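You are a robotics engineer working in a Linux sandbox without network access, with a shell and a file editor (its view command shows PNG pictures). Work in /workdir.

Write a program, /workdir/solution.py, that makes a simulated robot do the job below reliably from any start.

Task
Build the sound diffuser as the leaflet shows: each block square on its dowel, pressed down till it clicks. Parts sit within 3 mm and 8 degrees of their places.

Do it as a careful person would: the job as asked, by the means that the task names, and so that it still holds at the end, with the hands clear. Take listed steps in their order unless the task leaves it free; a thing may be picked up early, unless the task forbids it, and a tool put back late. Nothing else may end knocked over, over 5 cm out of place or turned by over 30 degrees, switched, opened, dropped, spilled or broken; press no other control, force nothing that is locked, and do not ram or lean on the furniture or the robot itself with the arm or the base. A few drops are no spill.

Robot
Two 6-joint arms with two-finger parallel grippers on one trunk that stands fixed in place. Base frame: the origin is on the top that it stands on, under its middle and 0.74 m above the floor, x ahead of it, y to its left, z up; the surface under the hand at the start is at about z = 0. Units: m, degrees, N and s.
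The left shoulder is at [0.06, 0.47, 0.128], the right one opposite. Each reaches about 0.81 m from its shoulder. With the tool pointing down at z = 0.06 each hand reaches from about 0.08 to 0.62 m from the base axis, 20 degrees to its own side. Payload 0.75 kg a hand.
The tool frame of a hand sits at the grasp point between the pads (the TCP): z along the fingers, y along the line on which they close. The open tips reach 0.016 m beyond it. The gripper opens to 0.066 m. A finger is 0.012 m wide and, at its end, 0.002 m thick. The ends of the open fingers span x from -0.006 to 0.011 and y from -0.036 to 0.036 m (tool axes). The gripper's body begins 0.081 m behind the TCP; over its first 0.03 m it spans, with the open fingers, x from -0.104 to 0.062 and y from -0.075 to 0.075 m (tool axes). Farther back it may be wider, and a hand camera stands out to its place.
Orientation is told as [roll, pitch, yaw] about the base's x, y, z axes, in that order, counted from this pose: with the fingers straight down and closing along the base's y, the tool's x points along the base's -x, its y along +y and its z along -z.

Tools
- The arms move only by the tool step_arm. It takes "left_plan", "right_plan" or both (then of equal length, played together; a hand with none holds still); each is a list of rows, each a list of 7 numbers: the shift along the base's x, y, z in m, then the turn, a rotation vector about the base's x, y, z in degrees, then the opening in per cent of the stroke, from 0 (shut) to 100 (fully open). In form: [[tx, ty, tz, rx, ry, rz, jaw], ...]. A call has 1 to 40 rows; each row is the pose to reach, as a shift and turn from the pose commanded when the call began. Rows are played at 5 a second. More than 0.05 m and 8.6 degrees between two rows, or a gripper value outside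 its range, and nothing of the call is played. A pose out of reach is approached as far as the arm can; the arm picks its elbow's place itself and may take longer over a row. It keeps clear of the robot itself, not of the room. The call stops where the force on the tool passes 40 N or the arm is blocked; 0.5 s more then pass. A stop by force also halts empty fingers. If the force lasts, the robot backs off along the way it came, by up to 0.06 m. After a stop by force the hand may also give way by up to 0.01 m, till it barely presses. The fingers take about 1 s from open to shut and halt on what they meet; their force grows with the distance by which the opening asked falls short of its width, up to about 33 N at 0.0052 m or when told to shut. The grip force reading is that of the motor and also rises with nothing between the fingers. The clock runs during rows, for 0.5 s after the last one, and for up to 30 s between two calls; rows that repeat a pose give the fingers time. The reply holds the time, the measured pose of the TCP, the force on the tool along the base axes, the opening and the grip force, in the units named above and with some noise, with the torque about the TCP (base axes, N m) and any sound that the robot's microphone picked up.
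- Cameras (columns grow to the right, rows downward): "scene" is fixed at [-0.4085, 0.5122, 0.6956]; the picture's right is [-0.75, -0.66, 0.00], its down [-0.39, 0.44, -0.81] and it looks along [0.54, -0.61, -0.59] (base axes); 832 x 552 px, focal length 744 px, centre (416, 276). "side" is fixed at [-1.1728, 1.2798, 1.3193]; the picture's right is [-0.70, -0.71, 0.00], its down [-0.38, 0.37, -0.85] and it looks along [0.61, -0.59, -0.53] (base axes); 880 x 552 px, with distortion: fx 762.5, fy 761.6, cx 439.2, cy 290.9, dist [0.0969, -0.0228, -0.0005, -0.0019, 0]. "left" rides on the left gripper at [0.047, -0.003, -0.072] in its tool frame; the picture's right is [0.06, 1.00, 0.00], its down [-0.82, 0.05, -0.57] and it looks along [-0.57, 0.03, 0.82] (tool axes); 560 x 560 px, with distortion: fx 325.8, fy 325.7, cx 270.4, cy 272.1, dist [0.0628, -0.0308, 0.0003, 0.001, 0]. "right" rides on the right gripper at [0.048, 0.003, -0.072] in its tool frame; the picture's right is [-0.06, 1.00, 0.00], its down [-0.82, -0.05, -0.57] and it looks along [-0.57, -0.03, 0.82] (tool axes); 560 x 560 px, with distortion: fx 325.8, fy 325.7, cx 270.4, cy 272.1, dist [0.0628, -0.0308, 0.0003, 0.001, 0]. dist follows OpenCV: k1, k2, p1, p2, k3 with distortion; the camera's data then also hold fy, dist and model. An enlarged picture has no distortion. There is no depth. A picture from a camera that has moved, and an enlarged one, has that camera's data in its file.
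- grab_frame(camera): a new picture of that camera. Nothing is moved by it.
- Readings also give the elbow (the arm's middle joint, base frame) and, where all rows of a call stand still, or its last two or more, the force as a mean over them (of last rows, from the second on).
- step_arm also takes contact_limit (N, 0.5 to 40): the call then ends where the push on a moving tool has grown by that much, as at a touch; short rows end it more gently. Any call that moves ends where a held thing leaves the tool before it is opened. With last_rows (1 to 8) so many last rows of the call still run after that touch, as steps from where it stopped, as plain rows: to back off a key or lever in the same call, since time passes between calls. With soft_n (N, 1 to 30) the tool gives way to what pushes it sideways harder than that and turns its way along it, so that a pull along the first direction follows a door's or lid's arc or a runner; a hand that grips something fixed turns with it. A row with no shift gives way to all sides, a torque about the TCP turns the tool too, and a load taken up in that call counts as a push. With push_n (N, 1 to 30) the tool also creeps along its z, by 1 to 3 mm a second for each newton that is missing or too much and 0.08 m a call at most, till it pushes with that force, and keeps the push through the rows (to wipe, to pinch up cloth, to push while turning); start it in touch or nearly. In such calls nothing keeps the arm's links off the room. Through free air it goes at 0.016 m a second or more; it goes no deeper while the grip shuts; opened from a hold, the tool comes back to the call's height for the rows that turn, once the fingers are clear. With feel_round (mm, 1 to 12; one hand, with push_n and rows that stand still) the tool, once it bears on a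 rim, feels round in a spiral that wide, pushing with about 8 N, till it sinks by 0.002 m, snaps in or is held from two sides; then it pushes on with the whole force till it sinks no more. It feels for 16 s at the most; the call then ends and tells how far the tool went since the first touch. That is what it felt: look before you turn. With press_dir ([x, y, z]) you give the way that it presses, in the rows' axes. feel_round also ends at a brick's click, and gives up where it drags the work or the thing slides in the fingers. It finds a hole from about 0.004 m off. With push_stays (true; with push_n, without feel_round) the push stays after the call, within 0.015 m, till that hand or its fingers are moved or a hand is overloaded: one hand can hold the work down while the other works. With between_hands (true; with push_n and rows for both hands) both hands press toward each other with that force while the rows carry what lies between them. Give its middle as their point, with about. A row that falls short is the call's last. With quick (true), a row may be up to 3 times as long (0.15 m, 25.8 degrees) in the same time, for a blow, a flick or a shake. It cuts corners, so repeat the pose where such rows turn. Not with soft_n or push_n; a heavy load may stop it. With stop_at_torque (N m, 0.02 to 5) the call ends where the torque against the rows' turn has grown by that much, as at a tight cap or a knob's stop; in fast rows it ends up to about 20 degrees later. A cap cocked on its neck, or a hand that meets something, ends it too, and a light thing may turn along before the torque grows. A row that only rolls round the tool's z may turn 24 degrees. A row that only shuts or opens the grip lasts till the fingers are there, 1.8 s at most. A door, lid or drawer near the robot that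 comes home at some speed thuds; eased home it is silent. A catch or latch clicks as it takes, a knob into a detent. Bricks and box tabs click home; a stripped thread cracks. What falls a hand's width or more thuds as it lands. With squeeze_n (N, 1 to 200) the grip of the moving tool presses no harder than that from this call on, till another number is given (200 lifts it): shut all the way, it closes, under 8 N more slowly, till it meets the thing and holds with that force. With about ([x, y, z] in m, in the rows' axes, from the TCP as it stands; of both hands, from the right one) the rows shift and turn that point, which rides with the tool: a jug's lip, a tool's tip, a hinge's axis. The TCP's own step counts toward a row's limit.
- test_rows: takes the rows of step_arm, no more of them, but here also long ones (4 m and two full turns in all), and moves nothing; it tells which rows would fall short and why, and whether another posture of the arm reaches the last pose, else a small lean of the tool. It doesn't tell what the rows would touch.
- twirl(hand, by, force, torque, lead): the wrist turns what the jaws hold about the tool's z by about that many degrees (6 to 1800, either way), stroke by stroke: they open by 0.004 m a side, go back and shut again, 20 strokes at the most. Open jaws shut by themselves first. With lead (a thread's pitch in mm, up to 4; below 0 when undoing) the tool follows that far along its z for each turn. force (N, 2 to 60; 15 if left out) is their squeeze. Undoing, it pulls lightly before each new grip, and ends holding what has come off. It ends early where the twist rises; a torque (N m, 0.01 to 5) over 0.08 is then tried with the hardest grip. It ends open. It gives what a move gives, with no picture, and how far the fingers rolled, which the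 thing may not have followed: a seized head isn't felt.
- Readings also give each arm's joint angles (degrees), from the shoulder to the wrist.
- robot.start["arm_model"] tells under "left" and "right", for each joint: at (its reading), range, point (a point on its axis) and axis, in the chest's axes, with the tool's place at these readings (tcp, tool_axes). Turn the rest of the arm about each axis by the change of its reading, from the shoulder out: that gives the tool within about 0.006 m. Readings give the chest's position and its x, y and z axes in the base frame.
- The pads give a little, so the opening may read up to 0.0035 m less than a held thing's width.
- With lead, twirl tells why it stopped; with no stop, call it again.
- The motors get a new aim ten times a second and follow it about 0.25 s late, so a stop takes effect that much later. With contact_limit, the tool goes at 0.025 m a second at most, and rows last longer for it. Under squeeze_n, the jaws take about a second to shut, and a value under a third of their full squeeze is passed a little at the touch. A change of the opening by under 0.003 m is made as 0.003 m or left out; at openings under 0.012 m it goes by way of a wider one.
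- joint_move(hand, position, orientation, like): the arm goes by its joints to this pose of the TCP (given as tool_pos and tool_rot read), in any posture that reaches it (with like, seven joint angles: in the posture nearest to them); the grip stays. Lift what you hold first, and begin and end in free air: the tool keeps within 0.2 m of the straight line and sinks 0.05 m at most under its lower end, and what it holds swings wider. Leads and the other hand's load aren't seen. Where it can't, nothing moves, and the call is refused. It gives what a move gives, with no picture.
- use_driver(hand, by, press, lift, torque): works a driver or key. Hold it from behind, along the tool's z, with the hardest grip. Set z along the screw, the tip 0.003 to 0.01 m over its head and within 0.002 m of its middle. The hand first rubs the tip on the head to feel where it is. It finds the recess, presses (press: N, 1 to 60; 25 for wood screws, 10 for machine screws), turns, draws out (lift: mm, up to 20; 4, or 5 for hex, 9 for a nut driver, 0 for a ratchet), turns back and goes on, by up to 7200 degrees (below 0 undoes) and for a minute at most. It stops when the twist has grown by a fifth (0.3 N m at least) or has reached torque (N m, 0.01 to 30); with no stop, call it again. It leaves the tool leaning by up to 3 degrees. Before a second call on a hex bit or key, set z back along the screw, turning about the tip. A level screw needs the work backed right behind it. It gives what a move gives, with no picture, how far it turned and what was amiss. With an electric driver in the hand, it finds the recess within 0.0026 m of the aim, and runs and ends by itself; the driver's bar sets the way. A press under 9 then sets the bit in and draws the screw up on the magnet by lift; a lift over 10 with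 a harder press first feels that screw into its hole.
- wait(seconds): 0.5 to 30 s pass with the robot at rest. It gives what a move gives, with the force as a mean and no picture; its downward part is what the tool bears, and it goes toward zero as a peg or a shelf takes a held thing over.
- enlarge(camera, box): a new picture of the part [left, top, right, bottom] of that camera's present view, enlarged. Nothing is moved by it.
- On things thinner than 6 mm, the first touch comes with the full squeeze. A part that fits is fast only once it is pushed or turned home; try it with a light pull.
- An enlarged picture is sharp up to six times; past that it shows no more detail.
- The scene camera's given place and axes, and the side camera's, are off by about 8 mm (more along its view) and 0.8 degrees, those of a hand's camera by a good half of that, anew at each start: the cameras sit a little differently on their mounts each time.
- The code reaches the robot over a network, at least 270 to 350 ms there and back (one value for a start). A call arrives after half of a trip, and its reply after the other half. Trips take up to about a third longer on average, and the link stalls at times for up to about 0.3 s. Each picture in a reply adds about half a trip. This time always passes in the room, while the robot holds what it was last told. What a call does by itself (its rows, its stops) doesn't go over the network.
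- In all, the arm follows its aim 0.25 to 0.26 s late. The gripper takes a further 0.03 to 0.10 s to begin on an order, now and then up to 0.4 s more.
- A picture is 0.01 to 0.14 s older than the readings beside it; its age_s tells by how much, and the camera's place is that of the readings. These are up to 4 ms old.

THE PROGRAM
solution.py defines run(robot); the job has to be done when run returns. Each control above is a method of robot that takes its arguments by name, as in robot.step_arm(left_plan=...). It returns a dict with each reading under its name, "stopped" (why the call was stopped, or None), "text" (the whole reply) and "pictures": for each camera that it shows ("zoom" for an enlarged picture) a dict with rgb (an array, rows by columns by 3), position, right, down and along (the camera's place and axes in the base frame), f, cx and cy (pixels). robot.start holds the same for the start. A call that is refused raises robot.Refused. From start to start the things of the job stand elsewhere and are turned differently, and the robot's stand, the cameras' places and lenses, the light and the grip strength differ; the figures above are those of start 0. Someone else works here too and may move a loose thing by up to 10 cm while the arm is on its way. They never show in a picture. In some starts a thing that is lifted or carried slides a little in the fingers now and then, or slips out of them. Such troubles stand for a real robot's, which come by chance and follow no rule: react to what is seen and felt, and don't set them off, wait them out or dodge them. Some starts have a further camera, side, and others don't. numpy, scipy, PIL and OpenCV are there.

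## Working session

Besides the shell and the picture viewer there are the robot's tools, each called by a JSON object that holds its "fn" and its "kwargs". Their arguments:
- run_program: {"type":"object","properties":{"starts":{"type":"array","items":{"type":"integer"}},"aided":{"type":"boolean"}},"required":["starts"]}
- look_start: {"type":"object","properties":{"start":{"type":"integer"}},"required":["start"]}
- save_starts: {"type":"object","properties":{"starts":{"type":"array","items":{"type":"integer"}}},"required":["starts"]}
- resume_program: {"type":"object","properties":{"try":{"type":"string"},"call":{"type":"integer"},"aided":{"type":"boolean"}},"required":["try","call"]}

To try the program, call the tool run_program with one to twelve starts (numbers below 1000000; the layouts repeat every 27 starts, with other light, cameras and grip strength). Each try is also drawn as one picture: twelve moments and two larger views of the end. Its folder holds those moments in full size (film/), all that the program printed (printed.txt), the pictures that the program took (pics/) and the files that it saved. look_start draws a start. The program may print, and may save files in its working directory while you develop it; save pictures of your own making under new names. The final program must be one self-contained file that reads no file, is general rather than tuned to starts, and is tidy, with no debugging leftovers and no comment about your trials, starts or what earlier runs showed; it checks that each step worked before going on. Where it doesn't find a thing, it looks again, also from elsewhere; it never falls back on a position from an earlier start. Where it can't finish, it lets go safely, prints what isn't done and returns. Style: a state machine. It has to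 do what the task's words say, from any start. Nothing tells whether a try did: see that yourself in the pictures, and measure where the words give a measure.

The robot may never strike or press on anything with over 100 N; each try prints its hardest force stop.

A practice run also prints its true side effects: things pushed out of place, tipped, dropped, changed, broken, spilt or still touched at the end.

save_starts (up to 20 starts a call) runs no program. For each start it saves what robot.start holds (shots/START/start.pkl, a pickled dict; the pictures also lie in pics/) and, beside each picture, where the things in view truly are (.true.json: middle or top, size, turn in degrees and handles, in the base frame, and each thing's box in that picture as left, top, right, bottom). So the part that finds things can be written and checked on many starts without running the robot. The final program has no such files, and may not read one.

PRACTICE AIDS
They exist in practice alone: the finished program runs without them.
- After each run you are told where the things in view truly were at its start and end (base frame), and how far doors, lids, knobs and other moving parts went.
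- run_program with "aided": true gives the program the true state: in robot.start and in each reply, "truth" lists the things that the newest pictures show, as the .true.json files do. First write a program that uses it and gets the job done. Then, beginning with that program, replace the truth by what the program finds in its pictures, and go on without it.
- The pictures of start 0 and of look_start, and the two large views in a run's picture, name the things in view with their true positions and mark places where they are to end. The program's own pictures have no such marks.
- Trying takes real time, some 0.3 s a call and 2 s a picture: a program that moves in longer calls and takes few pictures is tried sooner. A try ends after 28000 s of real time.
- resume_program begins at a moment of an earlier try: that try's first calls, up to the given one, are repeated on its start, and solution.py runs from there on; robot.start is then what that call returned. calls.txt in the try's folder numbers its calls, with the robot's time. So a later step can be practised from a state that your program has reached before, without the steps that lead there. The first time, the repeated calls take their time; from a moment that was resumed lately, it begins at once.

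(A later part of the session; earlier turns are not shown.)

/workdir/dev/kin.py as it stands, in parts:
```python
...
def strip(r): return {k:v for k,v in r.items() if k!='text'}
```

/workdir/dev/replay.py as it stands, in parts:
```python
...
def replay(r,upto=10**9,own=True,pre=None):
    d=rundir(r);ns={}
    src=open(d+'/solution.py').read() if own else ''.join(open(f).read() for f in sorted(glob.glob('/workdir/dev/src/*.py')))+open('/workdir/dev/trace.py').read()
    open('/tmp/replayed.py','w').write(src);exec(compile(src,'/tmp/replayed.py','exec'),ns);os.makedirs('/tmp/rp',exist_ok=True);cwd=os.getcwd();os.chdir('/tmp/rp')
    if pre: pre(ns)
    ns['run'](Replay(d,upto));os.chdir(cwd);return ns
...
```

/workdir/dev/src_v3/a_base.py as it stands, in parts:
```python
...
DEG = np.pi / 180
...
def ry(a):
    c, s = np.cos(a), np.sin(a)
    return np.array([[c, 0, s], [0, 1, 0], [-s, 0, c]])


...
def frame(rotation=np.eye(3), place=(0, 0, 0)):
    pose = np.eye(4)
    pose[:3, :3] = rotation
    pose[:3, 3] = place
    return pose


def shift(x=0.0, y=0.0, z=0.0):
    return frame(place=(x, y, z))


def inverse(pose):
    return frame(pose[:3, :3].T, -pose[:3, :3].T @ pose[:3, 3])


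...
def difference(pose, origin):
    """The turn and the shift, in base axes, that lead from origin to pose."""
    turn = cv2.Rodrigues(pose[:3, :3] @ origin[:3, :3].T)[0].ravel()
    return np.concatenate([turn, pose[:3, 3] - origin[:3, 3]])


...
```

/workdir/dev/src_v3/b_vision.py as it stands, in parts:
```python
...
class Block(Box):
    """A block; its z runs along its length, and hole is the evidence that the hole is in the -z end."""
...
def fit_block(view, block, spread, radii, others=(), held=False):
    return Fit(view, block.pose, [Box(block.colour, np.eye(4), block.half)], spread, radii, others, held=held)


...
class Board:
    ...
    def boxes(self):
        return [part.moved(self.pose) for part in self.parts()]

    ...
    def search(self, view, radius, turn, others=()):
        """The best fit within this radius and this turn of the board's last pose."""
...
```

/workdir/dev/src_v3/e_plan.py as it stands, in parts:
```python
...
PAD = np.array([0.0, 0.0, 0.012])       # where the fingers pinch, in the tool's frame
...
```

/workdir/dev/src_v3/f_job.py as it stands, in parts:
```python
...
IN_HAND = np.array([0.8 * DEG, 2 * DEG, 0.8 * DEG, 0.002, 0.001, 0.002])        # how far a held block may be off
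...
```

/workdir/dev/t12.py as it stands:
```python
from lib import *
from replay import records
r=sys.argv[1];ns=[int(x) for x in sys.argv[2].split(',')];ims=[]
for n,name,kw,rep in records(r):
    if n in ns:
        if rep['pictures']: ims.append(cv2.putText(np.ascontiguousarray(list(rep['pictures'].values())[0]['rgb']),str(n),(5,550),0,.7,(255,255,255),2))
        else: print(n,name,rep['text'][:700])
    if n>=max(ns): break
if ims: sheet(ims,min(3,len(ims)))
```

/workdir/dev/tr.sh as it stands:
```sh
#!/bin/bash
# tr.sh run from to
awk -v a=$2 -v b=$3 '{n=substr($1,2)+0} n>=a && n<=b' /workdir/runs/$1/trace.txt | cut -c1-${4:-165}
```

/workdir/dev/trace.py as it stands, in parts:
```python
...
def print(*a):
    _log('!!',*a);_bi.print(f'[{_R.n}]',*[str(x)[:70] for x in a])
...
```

View /workdir/m.png

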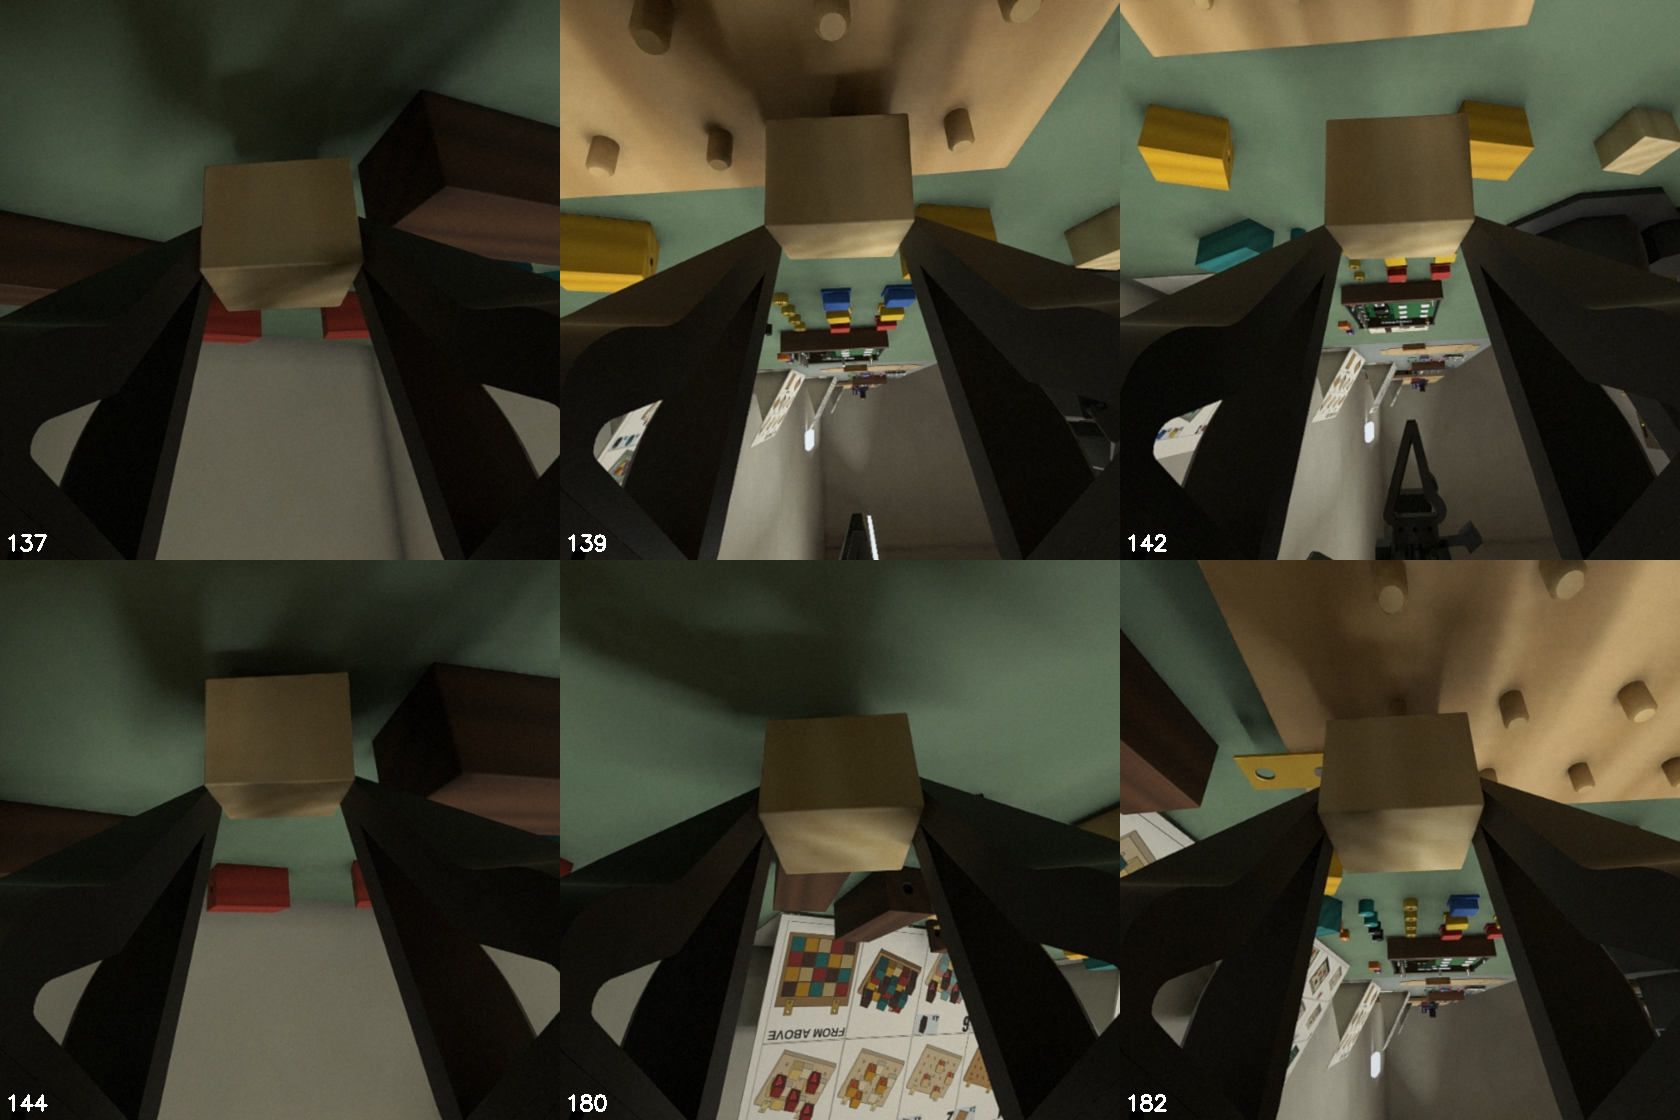

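```bash
cd /workdir/dev; cat replay.py lib.py | head -120; cat t14.py
```

```text
"""replay(run, upto, own=True): runs the program on recorded replies; returns its namespace."""
import pickle,cv2,os,glob,numpy as np
class Replay:
    class Refused(Exception): pass
    def __init__(s,d,upto,hook=None):
        s.f=open(d+'/rec.pkl','rb');s.n=0;s.t=0;s.upto=upto;s.start=s._get()[2];s.dev=0
    def _get(s):
        name,kw,r=pickle.load(s.f)
        if isinstance(r,dict): r['pictures']={k:{**p,'rgb':cv2.imdecode(p['rgb'],1)} for k,p in r['pictures'].items()}
        return name,kw,r
    def __getattr__(s,name):
        def call(**kw):
            s.n+=1
            if s.n>s.upto: raise SystemExit
            try: n,k,r=s._get()
            except EOFError: raise SystemExit
            if n!=name: print('diverged at',s.n,n,name);raise SystemExit
            if isinstance(r,str): raise s.Refused(r)
            s.t=r.get('time_s',s.t);s.last=r;return r
        return call
def rundir(r): return sorted(glob.glob(f'/workdir/runs/{r}*'),key=len)[0]
def replay(r,upto=10**9,own=True,pre=None):
    d=rundir(r);ns={}
    src=open(d+'/solution.py').read() if own else ''.join(open(f).read() for f in sorted(glob.glob('/workdir/dev/src/*.py')))+open('/workdir/dev/trace.py').read()
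    open('/tmp/replayed.py','w').write(src);exec(compile(src,'/tmp/replayed.py','exec'),ns);os.makedirs('/tmp/rp',exist_ok=True);cwd=os.getcwd();os.chdir('/tmp/rp')
    if pre: pre(ns)
    ns['run'](Replay(d,upto));os.chdir(cwd);return ns
def records(r):
    R=Replay(rundir(r),0);n=0
    yield 0,'start',{},R.start
    while True:
        try: e=R._get()
        except EOFError: return
        n+=1;yield (n,*e)
import glob,pickle,sys,time,os
for _f in sorted(glob.glob('/workdir/dev/src/*.py')): exec(compile(open(_f).read(),_f,'exec'))
np.set_printoptions(precision=2,suppress=True,linewidth=170)
U=np.array([57.3]*3+[1000]*3)
def draw(v,boxes=(),dowels=(),sc=1,text='',gamma=1):
    im=cv2.resize(v.rgb,None,fx=sc,fy=sc,interpolation=cv2.INTER_CUBIC).clip(0,255)
    im=(255*(im/255)**gamma).astype('u1')
    rows=[box_edges(v,b) for b in boxes]+([g[1] for g in dowel_edges(v,dowels)] if len(dowels) else [])
    for E in rows:
        for u in v.project(E[:,:3]):
            if abs(u).max()<5000: cv2.circle(im,tuple(int(x) for x in ((u+.5)*sc-.5)*16),14,(255,0,255),-1,cv2.LINE_AA,4)
    cs,_=cv2.findContours(v.fingers.astype('u1'),0,1);cv2.drawContours(im,[(c*sc).astype('i4') for c in cs],-1,(0,120,255))
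    cv2.putText(im,text,(5,im.shape[0]-8),0,.6,(255,255,255),2)
    return im
def sheet(ims,n=3,f='/workdir/m.png'):
    ims=list(ims)
    while len(ims)%n: ims.append(ims[0]*0)
    cv2.imwrite(f,np.vstack([np.hstack(ims[i:i+n]) for i in range(0,len(ims),n)])[...,::-1])
import sys,re,glob,numpy as np,collections
np.set_printoptions(precision=1,suppress=True,linewidth=150)
for f in sorted(glob.glob(f'/workdir/runs/{sys.argv[1]}*/trace.txt')):
    T=open(f).read().split('MOVE')[1:];rows=collections.defaultdict(list)
    for t in T:
        se=re.search(r'SEATED (\w+) \[(.*?)\] \[(.*?)\]',t)
        if not se: continue
        side,lean=re.search(r'(left|right) lean(-?\d+)',t).groups()
        o=np.array(se[2].split(),float);x=np.array(se[3].split(),float)[:2];x/=np.linalg.norm(x)
        n=len(re.findall(r' foot \[',t))-1
        feet=[np.array(x_.split(),float) for x_ in re.findall(r' foot \[(.*?)\]',t)];i=feet[-2]
        rows[side].append(f'{se[1][0]}{lean}/{n}({o[:2]@x:.1f},{o[1]*x[0]-o[0]*x[1]:.1f},{o[2]:.1f}|{i[:2]@x:.1f},{i[1]*x[0]-i[0]*x[1]:.1f})')
    for s in rows: print(f.split('/')[3][4:],s,' '.join(rows[s]))
```

```bash
cd /workdir/dev; cat > t26.py <<'E'
import sys
from replay import *
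from lib import sheet,U
np.set_printoptions(precision=1,suppress=True,linewidth=170)
store=[]
def pre(ns):
    f=ns['Job'].look
    def look(j):
        v=f(j)
        if ns['_R'].n in (139,142,144): store.append((v,j.held.copy(),j.move.block.colour,j.world.boxes(j.move.block)))
        return v
    ns['Job'].look=look
ns=replay('023_start5',144,pre=pre)
globals().update({k:v for k,v in ns.items() if not k.startswith('__')})
for v,held,c,others in store:
    res=[]
    for turn,dx,dz in itertools.product((0,-8,8,-16,16),np.arange(-2,3)*.006,np.arange(-1,4)*.006):
        g=v.tool@shift(dx,0,dz)@frame(ry(turn*DEG),PAD)@shift(*-PAD)@held
        f=fit_block(v,Block(c,g),IN_HAND,(12,6,3,2),others,held=True)
        res.append((f.support,f.count,difference(inverse(v.tool)@f.pose,held)*U,turn,dx,dz))
    res.sort(key=lambda r:-r[0])
    for r in res[:4]: print(r)
    print('gravity in tool',v.tool[:3,:3].T@-Z, 'held',held[:3,3]*1e3)
E
python3 t26.py; grep -h " hold " /workdir/runs/02[23]_*/trace.txt | python3 -c "
import sys,re,numpy as np
np.set_printoptions(precision=1,suppress=True,linewidth=170)
n=0
for l in sys.stdin:
    m=re.search(r'hold (.*) \[(.*)\]',l)
    if not m: continue
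    n+=1;d=np.array(m[2].split(),float)
    if np.linalg.norm(d[3:])>5 or abs(d[1])>6 or re.search('sup0.[0-6]',l): print(l.strip())
print(n)
" | tail -70
```

```text
[70] approach: the cream block isn't where it was
[139] line_up: can't see how the cream block sits in the fingers
seated 2 cpu 22
[145] (1.0, 67, array([-0.8, 10.1,  0.7,  9.2,  0.3, 13.4]), 0, np.float64(0
[145] (1.0, 67, array([-0.8, 10.1,  0.7,  9.2,  0.3, 13.3]), 0, np.float64(0
[145] (1.0, 67, array([-0.8, 10.1,  0.7,  9.2,  0.3, 13.4]), 8, np.float64(0
[145] (1.0, 66, array([-0.8, 10.1,  0.7,  9.2,  0.3, 13.4]), 8, np.float64(0
[145] gravity in tool [ 0.6 -0.   0.8] held [ 0.2  0.6 11.8]
[145] (1.0, 67, array([-0.9, 10. ,  0.7,  9.2,  0.4, 13.4]), 0, np.float64(0
[145] (1.0, 67, array([-0.9, 10. ,  0.7,  9.2,  0.4, 13.4]), 0, np.float64(0
[145] (1.0, 67, array([-0.9, 10.1,  0.6,  9.2,  0.4, 13.4]), 8, np.float64(0
[145] (1.0, 67, array([-0.9, 10.1,  0.7,  9.2,  0.4, 13.4]), 8, np.float64(0
[145] gravity in tool [ 0.6 -0.   0.8] held [ 0.2  0.6 11.8]
[145] (1.0, 67, array([-1.1, 10.7,  0.8,  9.5,  0.4, 13. ]), 0, np.float64(0
[145] (1.0, 67, array([-1. , 10.7,  0.8,  9.5,  0.4, 13.1]), 0, np.float64(0
[145] (1.0, 67, array([-1.1, 10.7,  0.8,  9.5,  0.4, 13. ]), 8, np.float64(0
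[145] (1.0, 67, array([-1.1, 10.8,  0.8,  9.5,  0.4, 13.1]), 8, np.float64(0
[145] gravity in tool [0.6 0.  0.8] held [ 0.2  0.6 11.8]
[979 1966]  hold fits29 sup0.97 n84 [ 0.   0.4 -0.   0.2 -0.   5.5]
[110 256]  hold fits29 sup0.62 n48 [ 0.1  0.4 -0.3  0.  -0.  -0.3]
[235 500]  hold fits29 sup0.96 n68 [ 0.2 -0.4  0.1  1.6 -0.   4.8]
[107 258]  hold fits29 sup0.66 n49 [-0.4  1.3  0.   0.4  0.   0.4]
[130 298]  hold fits29 sup0.57 n43 [ 0.2  0.3 -0.3  0.  -0.  -0.1]
[133 294]  hold fits29 sup0.65 n50 [-0.   0.2 -0.2  0.   0.   0. ]
[239 499]  hold fits29 sup0.93 n80 [0.2 1.4 0.  1.5 0.  6.4]
[124 295]  hold fits29 sup0.66 n49 [ 0.6  0.6  0.8  0.1 -0.3 -0.3]
[238 476]  hold fits29 sup0.95 n78 [-0.2  3.   0.1  2.8  0.  10.1]
[572 1160]  hold fits30 sup0.97 n72 [ 0.2  1.9 -0.1  5.3 -0.3 18.1]
[155 330]  hold fits29 sup0.68 n51 [-0.   0.   0.1  0.1  0.  -0.2]
[178 363]  hold fits29 sup0.63 n49 [-0.3  0.5  0.3 -0.1  0.  -0. ]
[139 312]  hold fits29 sup0.41 n27 [0. 0. 0. 0. 0. 0.]
[142 317]  hold fits29 sup0.44 n29 [0. 0. 0. 0. 0. 0.]
[144 325]  hold fits29 sup0.49 n33 [0. 0. 0. 0. 0. 0.]
[86 198]  hold fits29 sup0.63 n44 [ 0.6  0.1  1.2  0.  -0.4 -0.6]
[174 346]  hold fits29 sup0.63 n47 [-0.2  0.3 -0.1  0.2 -0.  -0.3]
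2035
```

```bash
cd /workdir; grep -n "MOVE.*(0, 2)" runs/023_start4/trace.txt runs/023_start19/trace.txt | cut -c1-200; awk '/MOVE.*\(0, 2\)/{p=1} p{print; n++} n>75{exit}' runs/023_start19/trace.txt | cut -c1-120
```

```text
runs/023_start4/trace.txt:457:[779 1603] MOVE teal [ 255 -128   45] z[0. 0. 1.] yaw120 h1.2 left lean18 r0 d16 0.13 0.16 (0, 2) [324.8  60.9  72.9] cpu173
runs/023_start4/trace.txt:583:[974 1949] MOVE teal [ 292 -128   45] z[0. 0. 1.] yaw0 h1.1 left lean33 r0 d14 0.22 0.33 (0, 2) [324.   62.7  73.4] cpu204
runs/023_start19/trace.txt:486:[802 1734] MOVE teal [303 225  45] z[0. 0. 1.] yaw-150 h2.0 left lean18 r0 d16 0.1 0.16 (0, 2) [387.5  33.1  73.5] cpu218
[802 1734] MOVE teal [303 225  45] z[0. 0. 1.] yaw-150 h2.0 left lean18 r0 d16 0.1 0.16 (0, 2) [387.5  33.1  73.5] cpu21
[805 1741]  seen fits2 sup1.00 n52 [ 0.   0.1 -0.1  0.9 -0.8 -0.1] 5.1
[807 1746]    settle 0 0.82
[810 1749]  hold fits2 sup0.95 n88 [ 0.3  0.   0.3 -0.7 -1.1 -0.1]
[812 1755]  hold fits1 sup0.87 n80 [ 0.  -0.1  0.2  0.  -0.   0.1]
[812 1755]  board fits7 sup0.92 n137 [ 0.1  0.6  0.1  0.4  0.1 -0.2]
[814 1758]  hold fits1 sup0.82 n75 [-0.   0.   0.  -0.1  0.   0.1]
[814 1758]  board fits7 sup0.86 n136 [-0.  -0.1  0.   0.1  0.   0.3]
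[814 1758]    settle 0 0.99
[815 1761]    foot [ 0.2  2.2 56.7]
[817 1763]  hold fits1 sup0.91 n70 [ 0.  -0.2  0.1 -0.1 -0.   0. ]
[817 1763]  board fits7 sup0.85 n172 [ 0.   0.  -0.1  0.  -0.4 -0.1]
[818 1765]    settle 1 0.84
[819 1767]    foot [-0.8  1.6 40.2]
[821 1769]  hold fits1 sup0.99 n69 [-0.1  0.  -0.  -0.   0.1  0.1]
[821 1769]  board fits7 sup0.76 n158 [ 0.1 -0.   0.   0.  -0.1  0.3]
[824 1774]    settle 3 0.8
[825 1776]    foot [ 0.5  1.3 20.6]
[827 1778]  hold fits1 sup0.97 n60 [-0.1  0.  -0.1  0.1  0.1 -0. ]
[827 1778]  board fits7 sup0.74 n146 [ 0.2  0.1  0.1 -0.3 -0.1  0.5]
[830 1784]    settle 3 2.06
[831 1786]    foot [0.9 3.4 9.5]
[833 1787]  hold fits1 sup0.97 n62 [-0.3  1.   0.1  0.5  0.2 -0.3]
[833 1787]  board fits7 sup0.72 n144 [ 0.  -0.2  0.1  0.1  0.1 -0.2]
[836 1793]    settle 3 0.88
[837 1795]    foot [-0.3  0.7 11. ]
[839 1796]  hold fits1 sup0.94 n60 [-0.4  0.3 -0.1  0.2  0.2 -0.1]
[839 1796]  board fits7 sup0.72 n145 [-0.  -0.  -0.   0.2 -0.1  0. ]
[842 1802]    settle 3 2.09
[843 1804]    foot [-0.4  0.3 10.9]
[845 1806]  hold fits1 sup0.97 n62 [-0.1  0.4 -0.   0.2  0.1 -0.1]
[845 1806]  board fits7 sup0.68 n139 [-0.   0.3  0.1 -0.4 -0.1  0.1]
[848 1812]    settle 3 1.54
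[849 1814]    foot [ 0.7  0.3 11.1]
[851 1815]  hold fits1 sup0.92 n59 [-0.   0.1 -0.   0.1 -0.  -0.1]
[851 1815]  board fits7 sup0.70 n140 [-0.  -0.2 -0.1  0.3  0.2 -0. ]
[854 1821]    settle 3 1.49
[855 1823]    foot [-0.7 -0.1 11. ]
[857 1824]  hold fits1 sup0.89 n57 [ 0.1 -0.3 -0.1 -0.1 -0.   0. ]
[857 1824]  board fits7 sup0.75 n153 [ 0.   0.1  0.  -0.3 -0.1 -0.2]
[860 1830]    settle 3 3.01
[861 1832]    foot [ 0.5  0.  11.2]
[863 1834]  hold fits1 sup0.95 n61 [-0.1  0.   0.1  0.   0.   0. ]
[863 1834]  board fits7 sup0.73 n146 [ 0.1 -0.1  0.   0.3  0.2  0. ]
[864 1836]    settle 1 0.43
[865 1838]    foot [ 0.4  2.  11.2]
[867 1840]  hold fits1 sup0.97 n60 [ 0.2 -0.  -0.  -0.  -0.1 -0.2]
[867 1840]  board fits7 sup0.72 n145 [-0.1  0.  -0.   0.3 -0.4  0.3]
[870 1845]    settle 3 2.36
[871 1848]    foot [-0.8 -0.8 11. ]
[873 1849]  hold fits1 sup0.98 n63 [ 0.1 -0.3  0.  -0.2 -0.   0. ]
[873 1849]  board fits7 sup0.68 n139 [ 0.  -0.1 -0.  -0.1 -0.  -0.4]
[876 1855]    settle 3 1.1
[877 1857]    foot [ 1.7  0.5 11.2]
[879 1858]  hold fits1 sup0.97 n60 [-0.3  0.6  0.   0.3  0.1 -0.2]
[879 1858]  board fits7 sup0.69 n137 [-0.1  0.1  0.  -0.1 -0.1 -0.1]
[881 1862]    settle 2 0.31
[882 1864]    foot [-1.5 -0.  11.3]
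[884 1866]  hold fits1 sup0.95 n60 [-0.1  0.1 -0.2  0.1  0.1 -0.1]
[884 1866]  board fits7 sup0.73 n149 [ 0.1 -0.1 -0.  -0.   0.3  0.3]
[887 1871]    settle 3 3.45
[888 1874]    foot [ 0.2 -0.  10.8]
[890 1875]  hold fits1 sup0.94 n61 [ 0.1  1.3  0.2  0.4 -0.  -0.3]
[890 1875]  board fits7 sup0.75 n155 [ 0.1  0.1  0.  -0.2  0.2 -0.1]
[893 1881]    settle 3 2.25
[894 1883]    foot [ 2.9  2.2 11.3]
[896 1885]  hold fits1 sup0.85 n53 [-0.   1.  -0.1  0.5 -0.  -0.3]
[896 1885]  board fits7 sup0.79 n160 [-0.1 -0.1  0.   0.3 -0.7 -0.1]
[899 1890]    settle 3 2.23
[900 1892]    foot [-1.8 -0.3 11.2]
[902 1894]  hold fits1 sup0.89 n55 [-0.   0.5  0.1  0.2  0.  -0.2]
[902 1894]  board fits7 sup0.75 n153 [ 0.1 -0.1  0.   0.1  0.1  0.1]
[905 1900]    settle 3 1.39
[906 1902]    foot [0.4 0.1 4.7]
[907 1905]    < step_arm ['heard: snap'] None
[907 1905]    push 18 [1.1, -3.1, 18.1] [ 0.9 -0.4 -1.1]
```

```bash
cd /workdir; cat > dev/t27.py <<'E'
import sys,re,glob,numpy as np,collections
np.set_printoptions(precision=1,suppress=True,linewidth=150)
Z=collections.defaultdict(list);N=collections.defaultdict(list);S=collections.defaultdict(list)
for f in sorted(glob.glob(f'/workdir/runs/{sys.argv[1]}*/trace.txt')):
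    for t in open(f).read().split('MOVE')[1:]:
        feet=[np.array(x.split(),float) for x in re.findall(r' foot \[(.*?)\]',t.split('push')[0])]
        if not feet: continue
        c=t.split()[0]
        ins=[p for p in feet if p[2]<15]
        Z[c]+=[p for p in ins if p[2]>8.5];N[c].append(len(ins))
        if len(ins)>5: print(f[14:27],t.split('\n')[0][:130],len(ins),np.array([p[2] for p in ins]))
for c in Z:
    z=np.array(Z[c]);print(c,np.bincount(N[c]),np.histogram(z[:,2],np.arange(8.5,15,.5))[0], z[:,:2].mean(0),z[:,:2].std(0))
E
python3 dev/t27.py '02[23]'
```

```text
023_start19/t  teal [303 225  45] z[0. 0. 1.] yaw-150 h2.0 left lean18 r0 d16 0.1 0.16 (0, 2) [387.5  33.1  73.5] cpu218 14 [ 9.5 11.  10.9 11.1 11.  11.2 11.2 11.  11.2 11.3 10.8 11.3 11.2  4.7]
023_start4/tr  teal [ 255 -128   45] z[0. 0. 1.] yaw120 h1.2 left lean18 r0 d16 0.13 0.16 (0, 2) [324.8  60.9  72.9] cpu173 16 [11.2 11.5 11.  11.1 11.1 11.1 11.3 11.1 11.2 11.4 11.4 11.1 11.  11.5 11.  11. ]
023_start4/tr  brown [ 308 -128   55] z[0. 0. 1.] yaw-60 h3.6 left lean26 r0 d15 0.14 0.21 (1, 1) [284.1 101.7  83.8] cpu252 13 [11.8 11.4 11.9 11.8 11.9 11.6 11.3 11.5 11.5 11.7 11.9 11.8  5.8]
023_start9/tr  brown [132 161  55] z[0. 0. 1.] yaw0 h4.7 left lean18 r0 d29 0.03 0.04 (3, 0) [255.9  85.9  82.8] cpu178 6 [11.8 11.9 11.7 12.2  9.1  5.1]
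cream [ 0 40  6  1  0  1] [0 0 0 1 2 4 0 3 1 1 0 0] [ 0.8 -0.4] [1.1 1.4]
yellow [ 0 41  6  1] [2 0 0 1 1 1 1 1 0 1 0 0] [1.6 0.4] [1.5 0.8]
red [ 0 40  6  1  1] [0 0 0 4 1 2 3 1 0 0 0 0] [-0.1  0.4] [1.3 1.1]
teal [ 0 35 10  0  2  0  0  0  0  0  0  0  0  0  1  0  1] [ 0  1  1  4  3 27  8  1  0  0  0  0] [0.1 1. ] [1.  1.1]
brown [ 0 31 10  2  2  1  1  0  0  0  0  0  0  1] [ 0  2  1  0  1  5 28  4  0  0  0  0] [1.2 0.2] [2.9 1.2]
```

```bash
cd /workdir; dev/tr.sh 023_start19 900 912; dev/tr.sh 023_start4 779 1000 110 | grep -v "hold\|board" | head -90; cd dev; python3 t12.py 023_start19 827,839,851,875,896,902
```

```text
[900 1892]    foot [-1.8 -0.3 11.2]
[902 1894]  hold fits1 sup0.89 n55 [-0.   0.5  0.1  0.2  0.  -0.2]
[902 1894]  board fits7 sup0.75 n153 [ 0.1 -0.1  0.   0.1  0.1  0.1]
[905 1900]    settle 3 1.39
[906 1902]    foot [0.4 0.1 4.7]
[907 1905]    < step_arm ['heard: snap'] None
[907 1905]    push 18 [1.1, -3.1, 18.1] [ 0.9 -0.4 -1.1]
[909 1906]  hold fits1 sup0.91 n51 [ 0.2 -0.5 -0.2 -0.  -0.1  0.1]
[909 1906]  board fits7 sup0.78 n147 [-0.1  0.1 -0.2  0.4 -0.  -0.6]
[909 1906]    foot [ 0.1  1.3 -0.1]
[909 1906] SEATED teal [ 0.1  1.3 -0.1] [ 0.  -0.9 -0.4]
[912 1912] MOVE brown [ 301 -190   19] z[ 0.1  -0.99  0.  ] yaw-84 h2.0 right lean48 r0 d42 0.13 2.44 None [ 304. -172.   55.] cpu233
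[779 1603] MOVE teal [ 255 -128   45] z[0. 0. 1.] yaw120 h1.2 left lean18 r0 d16 0.13 0.16 (0, 2) [324.8  60.9
[783 1616]  seen fits2 sup1.00 n52 [-0.  -0.  -0.6 -1.9 -1.  -0.1] 4.1
[785 1621]    settle 0 0.62
[793 1635]    settle 1 0.95
[794 1637]    foot [ 0.4  2.4 62.5]
[797 1641]    settle 1 0.65
[798 1643]    foot [-0.2  2.1 40.5]
[803 1650]    settle 3 0.51
[804 1652]    foot [-1.3  1.  19.3]
[809 1659]    settle 3 0.64
[810 1661]    foot [ 1.3  0.9 11.2]
[815 1668]    settle 3 0.82
[816 1670]    foot [ 0.2  0.7 11.5]
[821 1677]    settle 3 1.95
[822 1679]    foot [ 0.1  1.9 11. ]
[825 1683]    settle 1 0.63
[826 1685]    foot [ 0.5  0.8 11.1]
[831 1692]    settle 3 1.05
[832 1694]    foot [-0.9  0.7 11.1]
[837 1701]    settle 3 2.33
[838 1703]    foot [ 1.5  0.2 11.1]
[841 1708]    settle 1 0.49
[842 1710]    foot [ 0.1  1.3 11.3]
[847 1716]    settle 3 2.23
[848 1719]    foot [-0.6 -0.3 11.1]
[853 1726]    settle 3 1.36
[854 1728]    foot [ 0.6  1.  11.2]
[859 1735]    settle 3 1.92
[860 1737]    foot [-0.1  0.9 11.4]
[865 1744]    settle 3 3.09
[866 1746]    foot [ 1.2  0.3 11.4]
[870 1752]    settle 2 0.61
[871 1754]    foot [ 0.   3.  11.1]
[876 1761]    settle 3 2.81
[877 1763]    foot [-1.4 -0.2 11. ]
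[882 1770]    settle 3 2.31
[883 1772]    foot [ 2.   0.6 11.5]
[888 1779]    settle 3 1.44
[889 1781]    foot [ 0.   3.3 11. ]
[894 1788]    settle 3 3.28
[895 1790]    foot [-1.1 -0.5 11. ]
[895 1790] !! insert: the teal block doesn't go down
[906 1812]  search left 0.92/297 [272.5  61.7  27.2] -89.79
[914 1830] SEARCHED missing [] new [] gone []
[914 1830] MOVE teal [ 255 -131   44] z[-0. -0.  1.] yaw-60 h4.1 left lean18 r0 d16 0.22 0.2 (2, 2) [244.3  61
[917 1836]  seen fits2 sup1.00 n54 [-0.   0.1 -0.1 -1.7  2.1  1. ] 5.0
[919 1841]    settle 0 1.07
[926 1854]    settle 0 0.7
[927 1857]    foot [ 0.8  0.6 59.2]
[929 1858]    settle 0 0.57
[930 1861]    foot [-2.   0.8 40.6]
[933 1866]    settle 1 0.85
[934 1868]    foot [-0.7 -1.  19.6]
[937 1872]    settle 1 0.4
[938 1874]    foot [-0.2 -0.2  4.3]
[939 1877]    < step_arm ['heard: snap'] None
[939 1877]    push 18 [-1.0, 2.9, 19.9] [ 0.1  0.  -0.4]
[941 1878]    foot [-0.1  0.3 -0.3]
[941 1878] SEATED teal [-0.1  0.3 -0.3] [ 0.   0.9 -0.3]
[944 1885] MOVE teal [ 360 -453   17] z[ 0.62 -0.78  0.  ] yaw-52 h1.1 right lean90 r0 d45 0.18 5.87 None [ 35
[949 1903]  seen fits2 sup1.00 n62 [-0.7 -0.5 -0.   0.   0.7 -0.1] 1.1
[951 1907]    settle 0 0.83
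[960 1923] MOVE teal [ 356 -427   19] z[1. 0. 0.] yaw0 h1.1 right lean48 r0 d34 0.01 3.22 None [ 292. -128.   
[963 1928]  seen fits2 sup0.98 n62 [ 0.1  0.4  0.  -0.8 -0.1 -1.2] 1.1
[965 1932]    settle 0 1.16
[974 1949] MOVE teal [ 292 -128   45] z[0. 0. 1.] yaw0 h1.1 left lean33 r0 d14 0.22 0.33 (0, 2) [324.   62.7  
[978 1960]  seen fits2 sup1.00 n55 [ 0.1  0.  -0.4 -3.8 -0.7  0.4] 3.3
[981 1966]    settle 1 1.07
[989 1981]    settle 1 0.91
[990 1983]    foot [ 0.2  2.3 60.4]
[992 1984]    settle 0 0.66
[993 1987]    foot [-2.6  1.4 40.4]
[997 1992]    settle 2 0.32
[998 1995]    foot [-1.4  0.4 20.2]
875 step_arm time_s: 1853.4
left_tool_pos: [0.3843, 0.0319, 0.1268]
left_tool_rot: [-3.2, -15.4, 7.0]
left_wrist_force: [1.4, -1.9, -1.5]
left_torque: [-0.02, -0.04, 0.0]
left_finger_gap: 0.0369
left_grasp_force: 33.0
left_joint angles: [58.0, 32.7, 0.0, 62.8, -12.9, 75.2, 66.8]
left_elbow: [0.1718, 0.2903, 0.3481]
right_tool_pos: [0.3065, -0.4464, 0.2417]
right_tool_rot: [-3.4, -1.4, -1.5]
right_wrist_force: [1.0, 0.5, 1.0]
right_torque: [-0.01, 0.01, -0.03]
right_finger_gap: 0.0471
right_grasp_force: 0.1
right_joint angles: [8.3, -21.6, 0.0, 109.3, -3.6, 91.6, 9.7]
right_elbow: [0.0051, -0.4782, 0.4291]
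left joints allow a turn about the tool's z of: [240.0, -100.0]
chest position: [-0.0001, -0.0001, 0
```

View /workdir/m.png

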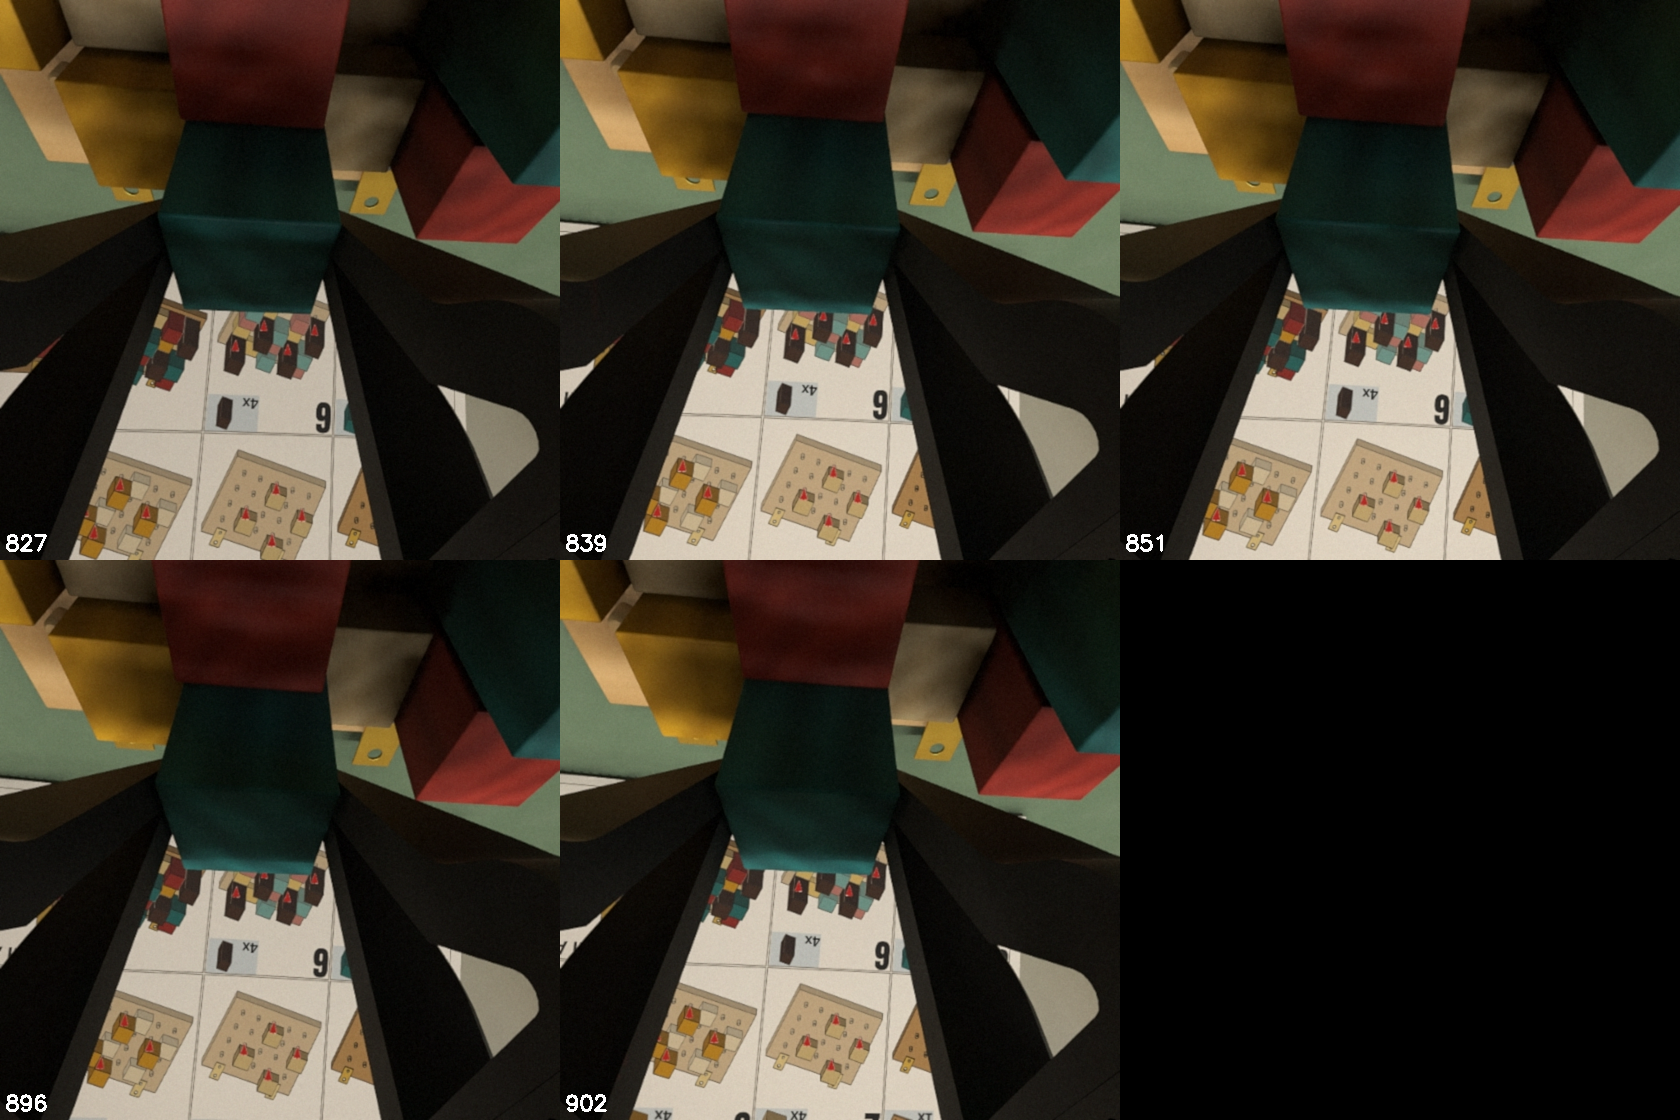

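```bash
cd /workdir; cat > dev/t28.py <<'E'
import sys,re,glob,numpy as np,collections
np.set_printoptions(precision=1,suppress=True,linewidth=150)
R=collections.defaultdict(list)
for f in sorted(glob.glob(f'/workdir/runs/{sys.argv[1]}*/trace.txt')):
    for t in open(f).read().split('MOVE')[1:]:
        feet=[np.array(x.split(),float) for x in re.findall(r' foot \[(.*?)\]',t.split('push')[0])]
        ins=[p for p in feet if p[2]<15]
        if not ins: continue
        h=t.split('\n')[0];slot=re.search(r'\(\d, \d\)',h)[0];side,lean,d=re.search(r'(left|right) lean(-?\d+) r0 d(\d+)',h).groups()
        se=re.search(r'SEATED (\w+) \[(.*?)\] \[(.*?)\]',t)
        R[slot,t.split()[0]].append((f[14:-10],side,lean,d,len(ins),se and se[2],se and se[3],ins[0]))
for k in sorted(R):
    print(k,[r[4] for r in R[k]])
for k in R:
    if k[0] in sys.argv[2:]:
        for r in R[k]: print(*r)
E
python3 dev/t28.py '02[0123]' '(0, 2)' '(1, 1)'
```

```text
('(0, 0)', 'red') [1, 1, 1, 1, 2, 1, 1, 1, 1, 1, 1, 1]
('(0, 1)', 'cream') [1, 1, 1, 2, 1, 1, 2, 1, 1, 1, 1, 1]
('(0, 2)', 'teal') [4, 1, 1, 1, 1, 14, 2, 2, 16, 2, 2, 2, 1]
('(0, 3)', 'yellow') [1, 1, 2, 2, 1, 1, 1, 1, 1, 1, 3, 1]
('(0, 4)', 'brown') [5, 1, 1, 1, 1, 2, 1, 1, 1, 1, 1, 1]
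('(1, 0)', 'teal') [1, 1, 1, 1, 1, 2, 1, 4, 1, 1, 2, 1]
('(1, 1)', 'brown') [3, 3, 1, 1, 1, 1, 1, 1, 13, 4, 1, 1]
('(1, 2)', 'red') [1, 1, 1, 1, 1, 1, 1, 1, 3, 1, 1, 1]
('(1, 3)', 'cream') [1, 1, 1, 1, 1, 1, 1, 1, 1, 1, 1, 1]
('(1, 4)', 'yellow') [1, 1, 1, 1, 2, 1, 1, 1, 1, 1, 1, 1]
('(2, 0)', 'cream') [1, 1, 1, 2, 1, 1, 1, 1, 2, 1, 1, 1]
('(2, 1)', 'yellow') [2, 1, 1, 1, 1, 1, 1, 1, 2, 1, 1, 1]
('(2, 2)', 'teal') [1, 1, 2, 1, 1, 1, 1, 1, 1, 1, 1, 1]
('(2, 3)', 'brown') [1, 2, 1, 2, 2, 2, 1, 1, 1, 1, 1, 4]
('(2, 4)', 'red') [1, 1, 1, 1, 1, 2, 1, 2, 1, 1, 1, 1]
('(3, 0)', 'brown') [1, 1, 1, 2, 2, 2, 1, 1, 2, 1, 2, 6]
('(3, 1)', 'red') [2, 1, 1, 2, 1, 1, 1, 1, 1, 4, 1, 2]
('(3, 2)', 'cream') [3, 1, 1, 1, 1, 1, 2, 5, 2, 1, 1, 1]
('(3, 3)', 'yellow') [1, 1, 1, 1, 1, 1, 1, 1, 1, 2, 1, 1]
('(3, 4)', 'teal') [1, 1, 2, 1, 1, 2, 1, 1, 1, 1, 1, 1]
023_start0 right 18 16 4  0.3  1.3 -0.8  0.  -0.9 -0.3 [-1.1  1.9 11.8]
023_start1 left 18 16 1  0.2 -0.1 -0.1  0.   0.9 -0.4 [0.1 0.1 3.8]
023_start11 left 26 15 1  0.4  0.6 -0.2  0.  -0.9 -0.5 [0.1 0.5 4.2]
023_start16 right 18 16 1 -0.1  0.8 -0.3  0.  -0.9 -0.3 [-0.7  2.   5.1]
023_start18 right 18 16 1  0.  -0.2 -0.3 -0.   0.9 -0.3 [-0.  -0.1  3.8]
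023_start19 left 18 16 14  0.1  1.3 -0.1  0.  -0.9 -0.4 [0.9 3.4 9.5]
023_start2 right 18 16 2 -0.1  0.  -0.4 -0.  -0.9 -0.3 [ 0.3  1.6 10.5]
023_start3 right 18 16 2  0.3  1.2 -0.6  0.  -1.  -0.3 [-0.8  0.1 11.6]
023_start4 left 18 16 16 None None [ 1.3  0.9 11.2]
023_start4 left 33 14 2  0.2  1.2 -0.1 -0.  -0.8 -0.6 [ 2.4  1.9 12. ]
023_start5 left 18 16 2 -0.1  1.6 -0.6  0.  -0.9 -0.3 [-0.1  2.1 11.2]
023_start8 right 26 15 2 -0.   0.2 -0.1  0.  -0.9 -0.5 [-0.5  0.9 10.4]
023_start9 right 18 16 1  0.2  0.9 -0.6 -0.  -1.  -0.3 [0.5 0.9 2.3]
023_start0 left 18 16 3  0.4  1.1 -0.4 -0.9 -0.  -0.3 [ 4.1  2.  11.5]
023_start1 right 18 16 3  0.4 -0.2 -0.4 -0.9 -0.  -0.3 [ 4.6 -2.6 11.4]
023_start11 right 33 14 1 -1.2  0.3 -0.2  0.8 -0.  -0.5 [-0.6  0.2  4.8]
023_start16 left 18 16 1  2.4  0.  -0.5 -0.9 -0.  -0.3 [0.5 0.2 4.1]
023_start18 left 26 15 1 -1.6 -0.  -0.3  0.9 -0.  -0.5 [0.  0.1 4.3]
023_start19 right 33 14 1 -1.2  0.3 -0.2  0.8 -0.  -0.6 [-1.1 -0.   4.1]
023_start2 left 18 16 1 -0.2  0.9 -0.2 -0.9  0.  -0.3 [1.1 0.3 4.4]
023_start3 right 18 16 1 -0.9  0.4 -0.6  1.  -0.  -0.3 [-0.4  0.2  4.3]
023_start4 left 26 15 13  1.1 -0.2 -0.1 -0.9 -0.  -0.4 [ 4.   0.4 11.8]
023_start5 left 40 7 4  1.3  0.  -0.1 -0.8  0.  -0.6 [ 2.9  0.2 12. ]
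023_start8 right 26 15 1 -1.4  0.2 -0.2  0.9  0.  -0.4 [-0.2 -0.3  4. ]
023_start9 right 26 15 1 -1.2  0.7 -0.3  0.9 -0.  -0.4 [ 0.5 -0.2  2.5]
```

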